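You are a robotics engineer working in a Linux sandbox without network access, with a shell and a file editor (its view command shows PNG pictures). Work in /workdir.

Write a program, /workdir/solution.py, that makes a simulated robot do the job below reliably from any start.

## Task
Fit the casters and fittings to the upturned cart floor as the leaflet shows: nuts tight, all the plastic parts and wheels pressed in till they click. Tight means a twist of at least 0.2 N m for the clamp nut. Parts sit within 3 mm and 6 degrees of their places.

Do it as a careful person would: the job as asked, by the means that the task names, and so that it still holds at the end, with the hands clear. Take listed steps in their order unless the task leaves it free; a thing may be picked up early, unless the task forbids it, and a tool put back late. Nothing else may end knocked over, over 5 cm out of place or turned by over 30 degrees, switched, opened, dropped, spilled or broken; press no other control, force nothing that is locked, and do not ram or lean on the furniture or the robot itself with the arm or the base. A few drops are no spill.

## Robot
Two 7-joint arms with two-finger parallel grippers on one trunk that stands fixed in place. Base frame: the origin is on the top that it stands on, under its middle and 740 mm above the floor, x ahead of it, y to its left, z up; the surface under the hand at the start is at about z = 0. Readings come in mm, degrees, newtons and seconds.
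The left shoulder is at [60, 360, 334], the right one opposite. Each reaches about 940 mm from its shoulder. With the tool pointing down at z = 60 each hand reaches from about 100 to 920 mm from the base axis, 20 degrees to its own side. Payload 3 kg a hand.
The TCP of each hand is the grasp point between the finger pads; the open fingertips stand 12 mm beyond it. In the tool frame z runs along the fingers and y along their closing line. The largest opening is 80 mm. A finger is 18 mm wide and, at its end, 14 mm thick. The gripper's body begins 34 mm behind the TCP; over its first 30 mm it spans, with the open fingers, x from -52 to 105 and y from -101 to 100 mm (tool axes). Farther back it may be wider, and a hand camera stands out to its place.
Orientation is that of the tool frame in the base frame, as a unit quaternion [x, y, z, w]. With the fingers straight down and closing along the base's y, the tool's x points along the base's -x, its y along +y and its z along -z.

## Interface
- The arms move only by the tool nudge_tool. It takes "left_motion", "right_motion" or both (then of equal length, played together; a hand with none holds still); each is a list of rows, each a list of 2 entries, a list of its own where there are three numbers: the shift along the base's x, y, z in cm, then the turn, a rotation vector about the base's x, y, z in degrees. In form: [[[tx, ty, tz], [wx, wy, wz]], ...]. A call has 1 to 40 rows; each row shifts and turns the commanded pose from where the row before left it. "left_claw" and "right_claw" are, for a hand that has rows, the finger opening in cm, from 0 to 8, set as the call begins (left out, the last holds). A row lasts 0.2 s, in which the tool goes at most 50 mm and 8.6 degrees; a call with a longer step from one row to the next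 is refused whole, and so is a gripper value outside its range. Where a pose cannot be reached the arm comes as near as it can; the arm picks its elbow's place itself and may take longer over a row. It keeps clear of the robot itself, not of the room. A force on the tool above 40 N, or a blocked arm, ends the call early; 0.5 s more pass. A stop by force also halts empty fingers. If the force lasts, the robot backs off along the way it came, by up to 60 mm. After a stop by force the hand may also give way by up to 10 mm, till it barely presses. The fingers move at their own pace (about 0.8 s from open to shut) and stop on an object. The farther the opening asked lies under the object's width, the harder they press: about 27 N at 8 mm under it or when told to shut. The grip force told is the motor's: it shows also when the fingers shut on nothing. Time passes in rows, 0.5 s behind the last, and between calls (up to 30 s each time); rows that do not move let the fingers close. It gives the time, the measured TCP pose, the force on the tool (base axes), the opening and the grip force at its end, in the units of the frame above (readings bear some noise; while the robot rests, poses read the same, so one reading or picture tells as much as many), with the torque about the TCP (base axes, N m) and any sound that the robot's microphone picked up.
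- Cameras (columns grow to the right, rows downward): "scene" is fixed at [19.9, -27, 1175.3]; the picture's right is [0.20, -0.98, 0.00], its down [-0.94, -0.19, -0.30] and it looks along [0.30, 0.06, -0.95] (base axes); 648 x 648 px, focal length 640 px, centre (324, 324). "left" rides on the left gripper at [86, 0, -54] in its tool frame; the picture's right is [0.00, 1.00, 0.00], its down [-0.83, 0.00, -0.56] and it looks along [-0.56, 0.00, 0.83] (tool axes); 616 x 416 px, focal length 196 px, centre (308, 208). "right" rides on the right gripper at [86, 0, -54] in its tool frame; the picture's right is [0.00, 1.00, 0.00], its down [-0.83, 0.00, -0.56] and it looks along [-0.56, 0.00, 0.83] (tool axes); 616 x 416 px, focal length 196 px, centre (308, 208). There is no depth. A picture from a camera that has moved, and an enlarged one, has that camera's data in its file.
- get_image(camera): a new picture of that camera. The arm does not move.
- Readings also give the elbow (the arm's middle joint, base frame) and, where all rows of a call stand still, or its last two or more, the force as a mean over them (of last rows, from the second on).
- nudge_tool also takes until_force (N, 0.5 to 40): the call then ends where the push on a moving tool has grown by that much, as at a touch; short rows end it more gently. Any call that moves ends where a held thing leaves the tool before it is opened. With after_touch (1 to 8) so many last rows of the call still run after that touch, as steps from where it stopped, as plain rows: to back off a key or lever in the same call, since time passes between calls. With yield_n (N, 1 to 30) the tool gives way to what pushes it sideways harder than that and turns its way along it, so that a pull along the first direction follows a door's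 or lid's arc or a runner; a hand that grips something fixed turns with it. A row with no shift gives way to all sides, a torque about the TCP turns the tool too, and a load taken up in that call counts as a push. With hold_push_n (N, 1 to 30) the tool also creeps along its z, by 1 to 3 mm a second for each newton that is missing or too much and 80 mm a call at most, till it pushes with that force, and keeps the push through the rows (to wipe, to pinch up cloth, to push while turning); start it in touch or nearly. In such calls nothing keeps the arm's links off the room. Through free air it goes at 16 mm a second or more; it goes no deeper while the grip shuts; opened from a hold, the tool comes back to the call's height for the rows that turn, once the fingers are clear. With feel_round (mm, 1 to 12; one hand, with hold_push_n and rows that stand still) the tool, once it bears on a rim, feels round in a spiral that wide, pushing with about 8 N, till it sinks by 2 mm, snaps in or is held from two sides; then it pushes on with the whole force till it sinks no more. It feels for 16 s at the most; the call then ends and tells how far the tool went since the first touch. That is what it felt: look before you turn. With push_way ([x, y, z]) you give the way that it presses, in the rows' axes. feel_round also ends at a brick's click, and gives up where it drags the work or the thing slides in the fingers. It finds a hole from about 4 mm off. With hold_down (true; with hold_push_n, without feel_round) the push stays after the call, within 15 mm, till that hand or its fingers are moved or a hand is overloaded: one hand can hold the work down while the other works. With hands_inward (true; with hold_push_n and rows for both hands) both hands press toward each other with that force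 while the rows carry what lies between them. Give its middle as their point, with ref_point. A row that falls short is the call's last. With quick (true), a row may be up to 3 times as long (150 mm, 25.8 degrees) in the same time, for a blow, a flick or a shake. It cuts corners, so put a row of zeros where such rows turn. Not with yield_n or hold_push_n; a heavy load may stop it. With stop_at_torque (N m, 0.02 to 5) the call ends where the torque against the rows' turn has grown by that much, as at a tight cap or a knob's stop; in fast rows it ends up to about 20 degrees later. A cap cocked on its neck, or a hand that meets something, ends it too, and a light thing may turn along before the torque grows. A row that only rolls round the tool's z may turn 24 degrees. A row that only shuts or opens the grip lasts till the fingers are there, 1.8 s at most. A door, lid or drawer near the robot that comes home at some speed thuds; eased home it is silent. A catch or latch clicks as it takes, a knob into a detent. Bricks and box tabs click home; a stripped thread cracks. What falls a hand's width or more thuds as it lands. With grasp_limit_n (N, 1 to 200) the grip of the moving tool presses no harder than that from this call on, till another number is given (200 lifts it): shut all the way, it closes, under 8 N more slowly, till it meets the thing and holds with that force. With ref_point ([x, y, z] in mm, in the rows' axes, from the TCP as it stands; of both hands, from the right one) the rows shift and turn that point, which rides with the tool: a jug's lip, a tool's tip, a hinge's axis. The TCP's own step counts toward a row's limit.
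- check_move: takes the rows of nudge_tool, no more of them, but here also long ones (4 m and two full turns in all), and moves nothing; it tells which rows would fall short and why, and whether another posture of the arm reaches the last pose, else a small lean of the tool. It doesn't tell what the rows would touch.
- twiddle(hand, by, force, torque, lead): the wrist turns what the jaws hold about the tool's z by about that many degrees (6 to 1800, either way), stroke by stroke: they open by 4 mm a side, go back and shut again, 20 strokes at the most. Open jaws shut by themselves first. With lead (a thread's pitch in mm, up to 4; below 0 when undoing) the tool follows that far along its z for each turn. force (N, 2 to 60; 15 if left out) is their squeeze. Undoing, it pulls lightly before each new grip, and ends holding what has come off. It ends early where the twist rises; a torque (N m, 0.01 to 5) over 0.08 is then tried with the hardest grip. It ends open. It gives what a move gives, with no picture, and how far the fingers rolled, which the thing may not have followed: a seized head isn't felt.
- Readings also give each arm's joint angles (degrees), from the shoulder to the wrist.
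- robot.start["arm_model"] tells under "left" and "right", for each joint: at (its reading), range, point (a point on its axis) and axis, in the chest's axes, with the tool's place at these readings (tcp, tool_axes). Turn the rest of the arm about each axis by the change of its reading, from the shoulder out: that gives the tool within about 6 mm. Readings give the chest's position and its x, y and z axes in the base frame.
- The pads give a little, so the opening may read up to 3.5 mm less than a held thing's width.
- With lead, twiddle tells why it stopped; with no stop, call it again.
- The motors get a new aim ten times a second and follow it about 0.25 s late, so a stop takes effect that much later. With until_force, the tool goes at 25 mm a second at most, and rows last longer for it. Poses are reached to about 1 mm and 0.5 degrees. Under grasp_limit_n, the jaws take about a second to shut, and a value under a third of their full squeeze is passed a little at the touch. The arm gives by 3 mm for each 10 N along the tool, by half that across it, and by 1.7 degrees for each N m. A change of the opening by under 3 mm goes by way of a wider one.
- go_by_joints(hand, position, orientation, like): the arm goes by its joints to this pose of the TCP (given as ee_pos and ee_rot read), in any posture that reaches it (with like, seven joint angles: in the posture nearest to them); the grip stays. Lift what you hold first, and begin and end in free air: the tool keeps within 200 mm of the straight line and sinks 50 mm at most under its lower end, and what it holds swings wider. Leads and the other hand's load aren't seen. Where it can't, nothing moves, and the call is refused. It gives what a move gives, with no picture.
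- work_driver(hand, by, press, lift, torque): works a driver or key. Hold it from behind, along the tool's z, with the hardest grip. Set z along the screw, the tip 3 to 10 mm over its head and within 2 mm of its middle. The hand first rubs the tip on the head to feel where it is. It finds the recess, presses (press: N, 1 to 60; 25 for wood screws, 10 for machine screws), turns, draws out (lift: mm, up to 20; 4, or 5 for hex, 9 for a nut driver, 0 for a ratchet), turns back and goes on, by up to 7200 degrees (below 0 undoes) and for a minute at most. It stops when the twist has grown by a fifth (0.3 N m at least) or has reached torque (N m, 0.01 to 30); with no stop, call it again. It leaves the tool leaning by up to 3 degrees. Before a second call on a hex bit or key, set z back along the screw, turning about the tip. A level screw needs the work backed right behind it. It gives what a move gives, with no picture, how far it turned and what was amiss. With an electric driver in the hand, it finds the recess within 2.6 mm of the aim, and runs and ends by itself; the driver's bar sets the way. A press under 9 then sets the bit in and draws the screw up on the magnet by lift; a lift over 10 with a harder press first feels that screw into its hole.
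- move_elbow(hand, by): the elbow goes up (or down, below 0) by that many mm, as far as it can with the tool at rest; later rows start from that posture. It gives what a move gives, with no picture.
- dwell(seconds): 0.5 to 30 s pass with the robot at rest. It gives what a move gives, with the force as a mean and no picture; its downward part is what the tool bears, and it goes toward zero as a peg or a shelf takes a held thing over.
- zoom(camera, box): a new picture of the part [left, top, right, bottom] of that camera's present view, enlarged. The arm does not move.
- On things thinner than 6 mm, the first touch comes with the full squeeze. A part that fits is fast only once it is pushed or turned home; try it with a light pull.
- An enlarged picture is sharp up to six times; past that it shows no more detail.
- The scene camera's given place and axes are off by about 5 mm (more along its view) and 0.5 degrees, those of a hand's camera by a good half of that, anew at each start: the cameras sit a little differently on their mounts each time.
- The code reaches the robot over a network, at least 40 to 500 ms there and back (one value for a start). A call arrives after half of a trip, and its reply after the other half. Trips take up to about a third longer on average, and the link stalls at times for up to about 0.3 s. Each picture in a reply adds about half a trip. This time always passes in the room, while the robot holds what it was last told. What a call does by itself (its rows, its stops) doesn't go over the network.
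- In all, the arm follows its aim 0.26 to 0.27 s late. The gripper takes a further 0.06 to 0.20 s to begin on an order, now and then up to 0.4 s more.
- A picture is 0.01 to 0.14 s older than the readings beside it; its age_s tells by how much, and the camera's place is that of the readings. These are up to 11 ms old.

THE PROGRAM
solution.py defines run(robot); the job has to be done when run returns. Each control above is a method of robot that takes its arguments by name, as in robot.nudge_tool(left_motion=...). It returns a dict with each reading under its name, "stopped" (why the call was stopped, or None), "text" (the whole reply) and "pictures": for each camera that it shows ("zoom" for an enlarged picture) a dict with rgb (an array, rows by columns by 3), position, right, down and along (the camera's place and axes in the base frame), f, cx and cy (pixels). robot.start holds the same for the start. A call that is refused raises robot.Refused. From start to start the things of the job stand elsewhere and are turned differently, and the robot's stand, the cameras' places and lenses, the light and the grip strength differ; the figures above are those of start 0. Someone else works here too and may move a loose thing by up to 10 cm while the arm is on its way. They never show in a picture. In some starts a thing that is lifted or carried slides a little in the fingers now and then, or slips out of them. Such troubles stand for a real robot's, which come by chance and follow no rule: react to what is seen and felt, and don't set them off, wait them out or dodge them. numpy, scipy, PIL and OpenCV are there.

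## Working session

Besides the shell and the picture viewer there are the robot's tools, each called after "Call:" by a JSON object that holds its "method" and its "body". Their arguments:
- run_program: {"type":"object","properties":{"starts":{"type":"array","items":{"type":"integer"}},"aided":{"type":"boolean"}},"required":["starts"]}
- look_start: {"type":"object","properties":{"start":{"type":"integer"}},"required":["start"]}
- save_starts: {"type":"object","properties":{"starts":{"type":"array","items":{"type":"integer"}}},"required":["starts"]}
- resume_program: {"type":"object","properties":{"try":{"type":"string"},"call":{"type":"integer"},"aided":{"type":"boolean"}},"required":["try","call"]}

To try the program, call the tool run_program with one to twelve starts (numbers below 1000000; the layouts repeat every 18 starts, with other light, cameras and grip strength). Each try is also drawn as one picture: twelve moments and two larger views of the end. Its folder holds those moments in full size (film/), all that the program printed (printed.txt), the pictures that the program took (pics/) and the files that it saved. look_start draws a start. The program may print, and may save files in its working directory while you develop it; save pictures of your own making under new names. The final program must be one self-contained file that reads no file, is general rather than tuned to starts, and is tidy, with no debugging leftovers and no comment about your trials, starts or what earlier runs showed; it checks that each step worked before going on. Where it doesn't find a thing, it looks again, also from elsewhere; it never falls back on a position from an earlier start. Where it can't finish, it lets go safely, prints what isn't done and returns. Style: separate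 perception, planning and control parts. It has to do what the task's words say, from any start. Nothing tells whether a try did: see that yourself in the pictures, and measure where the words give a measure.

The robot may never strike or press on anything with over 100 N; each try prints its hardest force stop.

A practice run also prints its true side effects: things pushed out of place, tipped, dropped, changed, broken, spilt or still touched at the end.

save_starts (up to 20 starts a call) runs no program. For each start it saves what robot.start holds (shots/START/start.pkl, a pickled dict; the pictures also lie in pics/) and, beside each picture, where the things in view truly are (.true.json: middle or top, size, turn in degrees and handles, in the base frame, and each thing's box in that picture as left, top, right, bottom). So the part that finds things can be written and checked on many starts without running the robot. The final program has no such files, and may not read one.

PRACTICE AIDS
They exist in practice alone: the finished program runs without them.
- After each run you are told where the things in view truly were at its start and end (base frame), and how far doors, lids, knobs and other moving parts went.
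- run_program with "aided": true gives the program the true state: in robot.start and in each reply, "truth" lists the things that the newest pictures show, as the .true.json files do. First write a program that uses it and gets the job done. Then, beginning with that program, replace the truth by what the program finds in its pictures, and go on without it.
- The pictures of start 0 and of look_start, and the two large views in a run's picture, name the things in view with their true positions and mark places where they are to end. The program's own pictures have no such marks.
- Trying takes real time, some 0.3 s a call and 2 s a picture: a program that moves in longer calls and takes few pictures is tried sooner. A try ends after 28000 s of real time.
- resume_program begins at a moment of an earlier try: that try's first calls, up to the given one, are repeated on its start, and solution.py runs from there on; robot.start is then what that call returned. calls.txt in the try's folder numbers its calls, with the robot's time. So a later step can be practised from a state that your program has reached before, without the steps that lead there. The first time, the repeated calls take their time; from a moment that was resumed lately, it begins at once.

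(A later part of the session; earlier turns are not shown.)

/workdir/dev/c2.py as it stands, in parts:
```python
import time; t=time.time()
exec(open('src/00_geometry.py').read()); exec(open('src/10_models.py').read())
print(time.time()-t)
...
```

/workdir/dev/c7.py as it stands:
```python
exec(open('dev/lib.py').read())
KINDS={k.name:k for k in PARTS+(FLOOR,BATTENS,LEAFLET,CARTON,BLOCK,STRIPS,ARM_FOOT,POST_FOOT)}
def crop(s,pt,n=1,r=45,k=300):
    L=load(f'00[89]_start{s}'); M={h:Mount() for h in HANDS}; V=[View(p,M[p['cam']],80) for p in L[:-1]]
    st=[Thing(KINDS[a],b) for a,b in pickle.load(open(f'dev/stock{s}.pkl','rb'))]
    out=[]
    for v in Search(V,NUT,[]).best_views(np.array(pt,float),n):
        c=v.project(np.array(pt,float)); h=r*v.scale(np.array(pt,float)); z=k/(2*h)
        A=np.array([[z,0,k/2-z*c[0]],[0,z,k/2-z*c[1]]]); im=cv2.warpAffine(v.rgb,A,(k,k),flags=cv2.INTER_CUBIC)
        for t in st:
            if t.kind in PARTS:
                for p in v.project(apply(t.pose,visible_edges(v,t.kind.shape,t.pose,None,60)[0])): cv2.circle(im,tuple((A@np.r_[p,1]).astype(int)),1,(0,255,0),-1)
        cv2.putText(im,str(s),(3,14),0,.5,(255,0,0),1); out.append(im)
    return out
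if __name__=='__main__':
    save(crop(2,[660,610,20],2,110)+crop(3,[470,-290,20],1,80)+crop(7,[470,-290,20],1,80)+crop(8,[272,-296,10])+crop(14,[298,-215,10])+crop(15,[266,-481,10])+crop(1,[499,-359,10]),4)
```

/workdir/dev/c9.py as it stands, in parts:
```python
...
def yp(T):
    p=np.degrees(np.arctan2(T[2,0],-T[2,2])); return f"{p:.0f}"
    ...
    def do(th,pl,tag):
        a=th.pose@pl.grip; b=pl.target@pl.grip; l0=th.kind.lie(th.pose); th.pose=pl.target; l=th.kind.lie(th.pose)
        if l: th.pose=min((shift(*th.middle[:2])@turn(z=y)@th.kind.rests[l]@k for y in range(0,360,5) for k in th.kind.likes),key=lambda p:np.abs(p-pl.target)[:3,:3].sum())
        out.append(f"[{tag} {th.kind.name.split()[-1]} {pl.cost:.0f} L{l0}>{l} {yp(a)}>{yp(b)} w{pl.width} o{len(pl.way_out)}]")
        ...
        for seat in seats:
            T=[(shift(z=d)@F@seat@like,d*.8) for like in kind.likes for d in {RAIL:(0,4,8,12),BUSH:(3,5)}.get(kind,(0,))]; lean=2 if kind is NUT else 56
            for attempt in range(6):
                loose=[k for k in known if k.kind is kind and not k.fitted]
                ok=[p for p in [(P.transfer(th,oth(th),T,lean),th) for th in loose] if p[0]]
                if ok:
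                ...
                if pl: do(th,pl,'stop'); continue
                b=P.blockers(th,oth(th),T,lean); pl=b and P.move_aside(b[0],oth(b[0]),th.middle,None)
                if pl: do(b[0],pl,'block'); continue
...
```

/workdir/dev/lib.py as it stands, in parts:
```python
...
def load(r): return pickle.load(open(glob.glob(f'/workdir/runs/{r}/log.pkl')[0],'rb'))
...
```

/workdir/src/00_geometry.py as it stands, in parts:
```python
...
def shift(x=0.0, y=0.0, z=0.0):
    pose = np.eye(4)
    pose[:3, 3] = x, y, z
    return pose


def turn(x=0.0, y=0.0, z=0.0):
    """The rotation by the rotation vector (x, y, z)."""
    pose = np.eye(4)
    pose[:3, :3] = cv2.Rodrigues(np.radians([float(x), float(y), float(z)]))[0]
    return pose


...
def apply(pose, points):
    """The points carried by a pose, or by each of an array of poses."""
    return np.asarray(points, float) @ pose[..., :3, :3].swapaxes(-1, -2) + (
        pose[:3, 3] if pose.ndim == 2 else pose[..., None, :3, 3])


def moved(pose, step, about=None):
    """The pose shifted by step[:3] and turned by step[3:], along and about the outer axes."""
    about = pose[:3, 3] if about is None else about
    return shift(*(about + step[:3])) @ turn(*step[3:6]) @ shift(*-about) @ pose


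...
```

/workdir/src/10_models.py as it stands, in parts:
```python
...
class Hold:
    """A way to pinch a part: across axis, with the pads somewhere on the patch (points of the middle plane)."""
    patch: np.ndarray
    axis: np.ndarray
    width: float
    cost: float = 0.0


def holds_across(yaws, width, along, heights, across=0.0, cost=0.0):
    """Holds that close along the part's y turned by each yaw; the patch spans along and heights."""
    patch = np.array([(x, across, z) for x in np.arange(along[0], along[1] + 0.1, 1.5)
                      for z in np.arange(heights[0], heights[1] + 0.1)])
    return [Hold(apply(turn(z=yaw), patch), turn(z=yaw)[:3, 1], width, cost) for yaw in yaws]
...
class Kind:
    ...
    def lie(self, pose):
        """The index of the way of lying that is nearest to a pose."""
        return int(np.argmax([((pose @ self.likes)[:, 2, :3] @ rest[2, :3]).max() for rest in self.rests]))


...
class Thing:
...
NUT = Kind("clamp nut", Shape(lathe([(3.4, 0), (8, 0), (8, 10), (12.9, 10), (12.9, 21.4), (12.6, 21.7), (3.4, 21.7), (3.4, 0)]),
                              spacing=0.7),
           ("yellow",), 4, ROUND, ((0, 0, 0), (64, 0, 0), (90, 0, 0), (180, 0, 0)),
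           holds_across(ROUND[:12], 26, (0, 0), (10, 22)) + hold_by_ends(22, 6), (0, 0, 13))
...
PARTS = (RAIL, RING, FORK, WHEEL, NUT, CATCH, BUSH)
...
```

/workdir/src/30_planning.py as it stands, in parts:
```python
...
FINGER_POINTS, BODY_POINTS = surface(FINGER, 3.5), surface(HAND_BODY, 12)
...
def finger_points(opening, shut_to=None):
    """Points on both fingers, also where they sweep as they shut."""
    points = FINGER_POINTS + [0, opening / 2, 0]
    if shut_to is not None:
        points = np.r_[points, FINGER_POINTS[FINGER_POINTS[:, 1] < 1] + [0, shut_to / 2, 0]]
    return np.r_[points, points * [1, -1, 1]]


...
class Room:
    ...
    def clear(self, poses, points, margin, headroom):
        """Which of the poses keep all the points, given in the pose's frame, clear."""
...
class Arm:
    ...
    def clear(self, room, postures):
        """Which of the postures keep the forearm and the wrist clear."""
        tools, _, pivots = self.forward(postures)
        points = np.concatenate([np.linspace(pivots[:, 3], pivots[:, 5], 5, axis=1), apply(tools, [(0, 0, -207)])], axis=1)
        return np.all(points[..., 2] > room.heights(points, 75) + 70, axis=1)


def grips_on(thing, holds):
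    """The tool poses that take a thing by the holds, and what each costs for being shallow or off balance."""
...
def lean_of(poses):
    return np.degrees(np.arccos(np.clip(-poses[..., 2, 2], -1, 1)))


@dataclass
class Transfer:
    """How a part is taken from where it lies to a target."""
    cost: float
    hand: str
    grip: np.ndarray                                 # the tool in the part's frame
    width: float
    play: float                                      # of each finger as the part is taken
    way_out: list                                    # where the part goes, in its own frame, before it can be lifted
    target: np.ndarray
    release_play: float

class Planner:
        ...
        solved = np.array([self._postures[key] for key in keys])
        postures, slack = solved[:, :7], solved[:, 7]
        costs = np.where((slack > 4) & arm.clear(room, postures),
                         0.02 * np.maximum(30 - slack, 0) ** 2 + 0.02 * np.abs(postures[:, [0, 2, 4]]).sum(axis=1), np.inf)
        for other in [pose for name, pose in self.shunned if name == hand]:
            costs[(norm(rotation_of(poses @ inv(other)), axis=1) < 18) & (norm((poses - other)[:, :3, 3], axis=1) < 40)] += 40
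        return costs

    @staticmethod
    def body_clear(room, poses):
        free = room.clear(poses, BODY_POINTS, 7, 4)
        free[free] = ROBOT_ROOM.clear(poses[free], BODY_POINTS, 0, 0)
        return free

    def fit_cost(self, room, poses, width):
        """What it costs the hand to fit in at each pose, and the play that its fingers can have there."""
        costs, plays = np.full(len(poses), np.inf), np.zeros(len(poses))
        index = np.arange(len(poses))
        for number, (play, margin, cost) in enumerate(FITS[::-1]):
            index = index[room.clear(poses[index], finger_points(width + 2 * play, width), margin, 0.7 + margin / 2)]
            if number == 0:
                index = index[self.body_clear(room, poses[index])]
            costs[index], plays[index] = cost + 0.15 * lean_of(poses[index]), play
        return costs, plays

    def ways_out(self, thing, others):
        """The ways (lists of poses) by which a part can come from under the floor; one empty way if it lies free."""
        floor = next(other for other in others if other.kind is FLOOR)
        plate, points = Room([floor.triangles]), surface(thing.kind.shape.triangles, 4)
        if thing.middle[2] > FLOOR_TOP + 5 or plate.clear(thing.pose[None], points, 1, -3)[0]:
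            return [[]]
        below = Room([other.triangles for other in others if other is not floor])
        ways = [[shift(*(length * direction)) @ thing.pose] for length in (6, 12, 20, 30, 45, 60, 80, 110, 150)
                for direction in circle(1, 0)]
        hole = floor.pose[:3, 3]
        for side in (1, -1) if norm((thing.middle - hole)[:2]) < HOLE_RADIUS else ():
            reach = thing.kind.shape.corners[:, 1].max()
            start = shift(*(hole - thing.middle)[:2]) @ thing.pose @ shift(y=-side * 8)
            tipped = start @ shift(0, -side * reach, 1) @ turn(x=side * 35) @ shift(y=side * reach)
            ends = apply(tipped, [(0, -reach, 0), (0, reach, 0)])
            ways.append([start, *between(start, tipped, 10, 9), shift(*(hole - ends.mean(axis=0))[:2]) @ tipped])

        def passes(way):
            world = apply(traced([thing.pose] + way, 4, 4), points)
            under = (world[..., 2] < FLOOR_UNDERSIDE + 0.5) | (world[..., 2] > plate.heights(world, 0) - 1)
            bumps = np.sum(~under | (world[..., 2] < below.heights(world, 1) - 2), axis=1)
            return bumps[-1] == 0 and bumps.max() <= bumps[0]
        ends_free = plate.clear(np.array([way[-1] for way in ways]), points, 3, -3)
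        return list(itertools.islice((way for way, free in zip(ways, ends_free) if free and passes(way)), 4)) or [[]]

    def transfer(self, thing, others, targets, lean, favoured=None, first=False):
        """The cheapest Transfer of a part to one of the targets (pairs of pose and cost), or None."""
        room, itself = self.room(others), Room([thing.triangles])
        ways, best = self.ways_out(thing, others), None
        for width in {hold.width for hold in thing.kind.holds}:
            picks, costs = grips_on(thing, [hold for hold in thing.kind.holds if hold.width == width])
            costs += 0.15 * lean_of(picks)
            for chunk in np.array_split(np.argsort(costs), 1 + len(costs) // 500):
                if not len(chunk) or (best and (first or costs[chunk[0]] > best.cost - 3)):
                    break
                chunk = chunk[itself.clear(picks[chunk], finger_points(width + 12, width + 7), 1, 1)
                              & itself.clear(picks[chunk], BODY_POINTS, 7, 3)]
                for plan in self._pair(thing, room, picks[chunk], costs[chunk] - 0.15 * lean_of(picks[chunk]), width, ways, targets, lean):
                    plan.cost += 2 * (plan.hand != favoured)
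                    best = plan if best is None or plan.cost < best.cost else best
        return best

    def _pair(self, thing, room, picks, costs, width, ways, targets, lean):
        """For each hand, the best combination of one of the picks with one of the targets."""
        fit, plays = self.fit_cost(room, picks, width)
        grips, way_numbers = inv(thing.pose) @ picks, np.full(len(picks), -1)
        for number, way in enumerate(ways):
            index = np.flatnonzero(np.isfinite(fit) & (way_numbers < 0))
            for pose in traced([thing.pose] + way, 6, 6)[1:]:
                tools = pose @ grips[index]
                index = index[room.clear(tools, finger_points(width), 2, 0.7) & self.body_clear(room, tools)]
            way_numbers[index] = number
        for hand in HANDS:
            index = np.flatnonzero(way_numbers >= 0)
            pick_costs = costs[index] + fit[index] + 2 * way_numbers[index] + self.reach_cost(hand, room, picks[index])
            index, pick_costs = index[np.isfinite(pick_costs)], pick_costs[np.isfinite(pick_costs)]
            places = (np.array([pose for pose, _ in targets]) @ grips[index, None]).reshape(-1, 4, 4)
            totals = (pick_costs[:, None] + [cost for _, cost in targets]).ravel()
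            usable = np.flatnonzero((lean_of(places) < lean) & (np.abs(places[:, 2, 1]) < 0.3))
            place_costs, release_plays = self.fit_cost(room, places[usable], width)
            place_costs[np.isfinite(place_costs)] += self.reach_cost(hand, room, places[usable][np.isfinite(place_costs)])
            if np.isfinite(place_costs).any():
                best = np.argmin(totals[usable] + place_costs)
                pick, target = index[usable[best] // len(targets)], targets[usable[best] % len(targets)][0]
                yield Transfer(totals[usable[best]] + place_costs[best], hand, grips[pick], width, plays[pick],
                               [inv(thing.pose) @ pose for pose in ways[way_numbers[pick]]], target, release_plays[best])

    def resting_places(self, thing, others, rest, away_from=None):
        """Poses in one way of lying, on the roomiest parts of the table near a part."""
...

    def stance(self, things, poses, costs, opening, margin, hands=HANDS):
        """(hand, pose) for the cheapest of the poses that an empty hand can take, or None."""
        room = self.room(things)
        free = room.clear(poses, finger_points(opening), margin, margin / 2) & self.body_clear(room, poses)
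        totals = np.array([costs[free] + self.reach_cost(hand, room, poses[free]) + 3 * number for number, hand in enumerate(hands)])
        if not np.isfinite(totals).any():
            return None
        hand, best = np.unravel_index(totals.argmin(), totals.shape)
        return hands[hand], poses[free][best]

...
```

```bash
cd /workdir && python - <<'E'
s=open('src/30_planning.py').read()
old=s[s.index("            reach = thing.kind.shape.corners[:, 1].max()"):s.index("        def passes(way):")]
s=s.replace(old,'''            reach = thing.kind.shape.corners[:, 1].max()
            end = shift(*(hole - thing.middle)[:2]) @ thing.pose @ shift(y=-side * (reach + 8))
            way = [shift(z=angle / 30) @ end @ turn(x=side * angle) @ shift(y=side * reach) for angle in range(0, 41, 8)]
            ends = apply(way[-1], [(0, -reach, 1), (0, reach, 1)])
            ways.append(way + [shift(*(hole - ends.mean(axis=0))[:2]) @ way[-1]])

''')
s=s.replace('''@dataclass
class Transfer:''','''@dataclass
class Goal:
    """The poses at which a part may be let go, with what each costs."""
    poses: np.ndarray
    costs: np.ndarray
    lean: float = 75.0                               # the most that the hand may lean there
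    exact: bool = False                              # rules out the rough holds


@dataclass
class Transfer:''')
s=s.replace('''def transfer(self, thing, others, targets, lean, favoured=None, first=False):
        """The cheapest Transfer of a part to one of the targets (pairs of pose and cost), or None."""
''','''def transfer(self, thing, others, goal, favoured=None, limit=np.inf):
        """The cheapest Transfer of a part to a goal, if there is one that costs less than the limit."""
''')
old=s[s.index("        for width in {hold.width for hold in thing.kind.holds}:"):s.index("    def _pair(")]
s=s.replace(old,'''        holds = [hold for hold in thing.kind.holds if not (hold.rough and goal.exact)]
        for width in sorted({hold.width for hold in holds}):
            picks, costs = grips_on(thing, [hold for hold in holds if hold.width == width])
            least = costs + 0.15 * lean_of(picks)
            for chunk in np.array_split(np.argsort(least), 1 + len(costs) // 500):
                if not len(chunk) or least[chunk[0]] > limit - 3:
                    break
                chunk = chunk[itself.clear(picks[chunk], finger_points(width + 12, width + 7), 1, 1)
                              & itself.clear(picks[chunk], BODY_POINTS, 7, 3)]
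                for plan in self._pair(thing, room, picks[chunk], costs[chunk], width, ways, goal):
                    plan.cost += 2 * (plan.hand != favoured)
                    if plan.cost < limit:
                        best, limit = plan, plan.cost
        return best

''')
s=s.replace("def _pair(self, thing, room, picks, costs, width, ways, targets, lean):","def _pair(self, thing, room, picks, costs, width, ways, goal):").replace("with one of the targets.","with one of the goal's poses.")
s=s.replace("(np.array([pose for pose, _ in targets]) @ grips[index, None])","(goal.poses @ grips[index, None])").replace("[cost for _, cost in targets]","goal.costs").replace("lean_of(places) < lean)","lean_of(places) < goal.lean)")
s=s.replace("pick, target = index[usable[best] // len(targets)], targets[usable[best] % len(targets)][0]","pick, target = index[usable[best] // len(goal.poses)], goal.poses[usable[best] % len(goal.poses)]")
old=s[s.index("    @staticmethod\n    def set_down_targets"):s.index("    def stance(")]
s=s.replace(old,'''    @staticmethod
    def set_down(kind, places):
        """The goal of leaving a part at one of the places. On its side it may be let go aslant and drop flat."""
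        poses, costs = [], []
        for number, place in enumerate(places):
            for yaw, slant in itertools.product((0, 15, -15), (0, 22, -22)) if kind.lie(place) else [(0, 0)]:
                pose = moved(place @ turn(x=slant), np.r_[0, 0, 0, 0, 0, yaw])
                pose[2, 3] -= apply(pose, kind.shape.corners)[:, 2].min()
                poses += list(pose @ kind.likes)
                costs += [0.3 * number + 0.3 * abs(slant)] * len(kind.likes)
        return Goal(np.array(poses), np.array(costs))

    def next_move(self, thing, others, goal, favoured=None):
        """(Transfer, whether it ends at the goal). Where the direct way is poor or shut, it leads to a stopover."""
        kind, goals = thing.kind, [goal]
        plan = self.transfer(thing, others, goal, favoured)
        if plan and plan.cost < 42:
            return plan, True
        limit, direct = plan.cost - 10 if plan else np.inf, plan
        for rest in (0, 2)[:1 + (kind.lie(thing.pose) > 0)]:
            good = list(itertools.islice((place for place in self.resting_places(thing, others, rest) if any(
                self.transfer(Thing(kind, place), others, each, limit=min(limit, 42)) for each in goals)), 4))
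            if good:
                goals.append(self.set_down(kind, good))
                plan = self.transfer(thing, others, goals[-1], favoured, limit + 10)
                if plan:
                    return plan, False
        return direct, True

    def move_aside(self, thing, others, away_from=None, favoured=None):
        """A Transfer that takes a part out of the way, or None."""
        for rest in sorted({0, thing.kind.lie(thing.pose)}):
            places = self.resting_places(thing, others, rest, away_from)
            plan = self.transfer(thing, others, self.set_down(thing.kind, places), favoured) if len(places) else None
            if plan:
                return plan
        return None

    def blockers(self, thing, others, goal):
        """The loose parts that have to go before a part can be moved on."""
        def possible(gone):
            return self.next_move(thing, [other for other in others if other not in gone], goal)[0]
        distances = {other: min(norm(other.middle - place) for place in (thing.middle, goal.poses[0, :3, 3]))
                     - other.kind.shape.radius for other in others if other.kind in PARTS and not other.fitted}
        gone = sorted((other for other in distances if distances[other] < 150), key=distances.get)
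        if not possible(gone):
            return []
        for other in gone[::-1]:
            if possible([each for each in gone if each is not other]):
                gone.remove(other)
        return gone

''')
open('src/30_planning.py','w').write(s)
s=open('src/10_models.py').read()
s=s.replace("    cost: float = 0.0\n","""    cost: float = 0.0

    @property
    def rough(self):
        \"\"\"Whether it only does for moving the part about, not for fitting it.\"\"\"
        return self.cost >= 20
""")
open('src/10_models.py','w').write(s)
s=open('dev/c9.py').read()
s=s.replace("; lean=2 if kind is NUT else 56","; G=Goal(np.array([t[0] for t in T]),np.array([t[1] for t in T]),2 if kind is NUT else 56,True)")
old=s[s.index("                ok=[p for"):s.index("                b=P.blockers")]
s=s.replace(old,'''                th=min([(P.transfer(th,oth(th),G),th) for th in loose],key=lambda p:p[0].cost if p[0] else 999)[1]
                pl,final=P.next_move(th,oth(th),G)
                if pl and final:
                    a=th.pose@pl.grip; b=pl.target@pl.grip
                    if pl.cost>38 or pl.way_out: out.append(f"{kind.name.split()[-1]} {pl.cost:.0f} L{kind.lie(th.pose)} {yp(a)}>{yp(b)} w{pl.width} p{pl.play:.0f} o{len(pl.way_out)}")
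                    th.pose=F@seat; th.fitted=True; break
                if pl: do(th,pl,'stop'); continue
''').replace("P.blockers(th,oth(th),T,lean)","P.blockers(th,oth(th),G)")
open('dev/c9.py','w').write(s)
E
export OMP_NUM_THREADS=1 OPENBLAS_NUM_THREADS=1; (timeout 1500 python dev/c9.py 1 3 0 8 9 4 > dev/c9a.txt 2>&1 &  timeout 1500 python dev/c9.py 14 10 11 15 17 > dev/c9b.txt 2>&1 &) ; sleep 1; sed -n 1,12p runs/010_start2/calls.txt | cut -c1-200; python - <<'E'
import pickle
st=pickle.load(open('/workdir/shots/0/start.pkl','rb')); print(list(st)); print(st['pictures']['left'].keys())
E
grep -h -i -E "click|sound|heard" runs/*/printed.txt | head -5 | cut -c1-400; tail -5 runs/007_start2/printed.txt | cut -c1-400
```

```text
1 1.8 s nudge_tool
2 3.3 s nudge_tool
3 5.3 s nudge_tool
4 5.7 s zoom
5 8.8 s nudge_tool
6 9.1 s zoom
7 12.4 s nudge_tool
8 12.8 s zoom
9 15.1 s nudge_tool
10 15.5 s zoom
11 21.4 s nudge_tool
12 21.7 s zoom
['stopped', 'text', 'time_s', 'left_ee_pos', 'left_ee_rot', 'left_contact_force', 'left_moment', 'left_gripper_width', 'left_gripper_force', 'left_joint angles', 'left_elbow', 'right_ee_pos', 'right_ee_rot', 'right_contact_force', 'right_moment', 'right_gripper_width', 'right_gripper_force', 'right_joint angles', 'right_elbow', 'chest position', 'chest axes', 'pictures', 'arm_model']
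dict_keys(['position', 'right', 'down', 'along', 'f', 'cx', 'cy', 'age_s', 'rgb'])
wheel 129.0 [351.9, -205.8, 47.6] [0.115, 0.993, 0.002, 0.001] F [0.6, 0.3, -0.3] M [0.03, -0.04, -0.03] w 20.4 24.5 None {}
ring 150.5 [482.5, -142.1, 30.9] [0.001, 1.0, -0.001, 0.0] F [0.0, 0.0, -1.2] M [0.0, -0.02, 0.03] w 25.3 0.1 None {}
ring 152.0 [482.5, -142.1, 31.0] [0.001, 1.0, -0.001, 0.0] F [-0.1, -0.1, 0.4] M [0.01, -0.06, -0.02] w 4.2 24.7 None {}
 175.9 [430.5, 29.7, 220.7] [0.654, -0.653, -0.271, -0.269] F [0.1, 0.0, 0.1] M [0.03, -0.02, 0.01] w 25.4 0.1 None {}
real 259.07732629776
```

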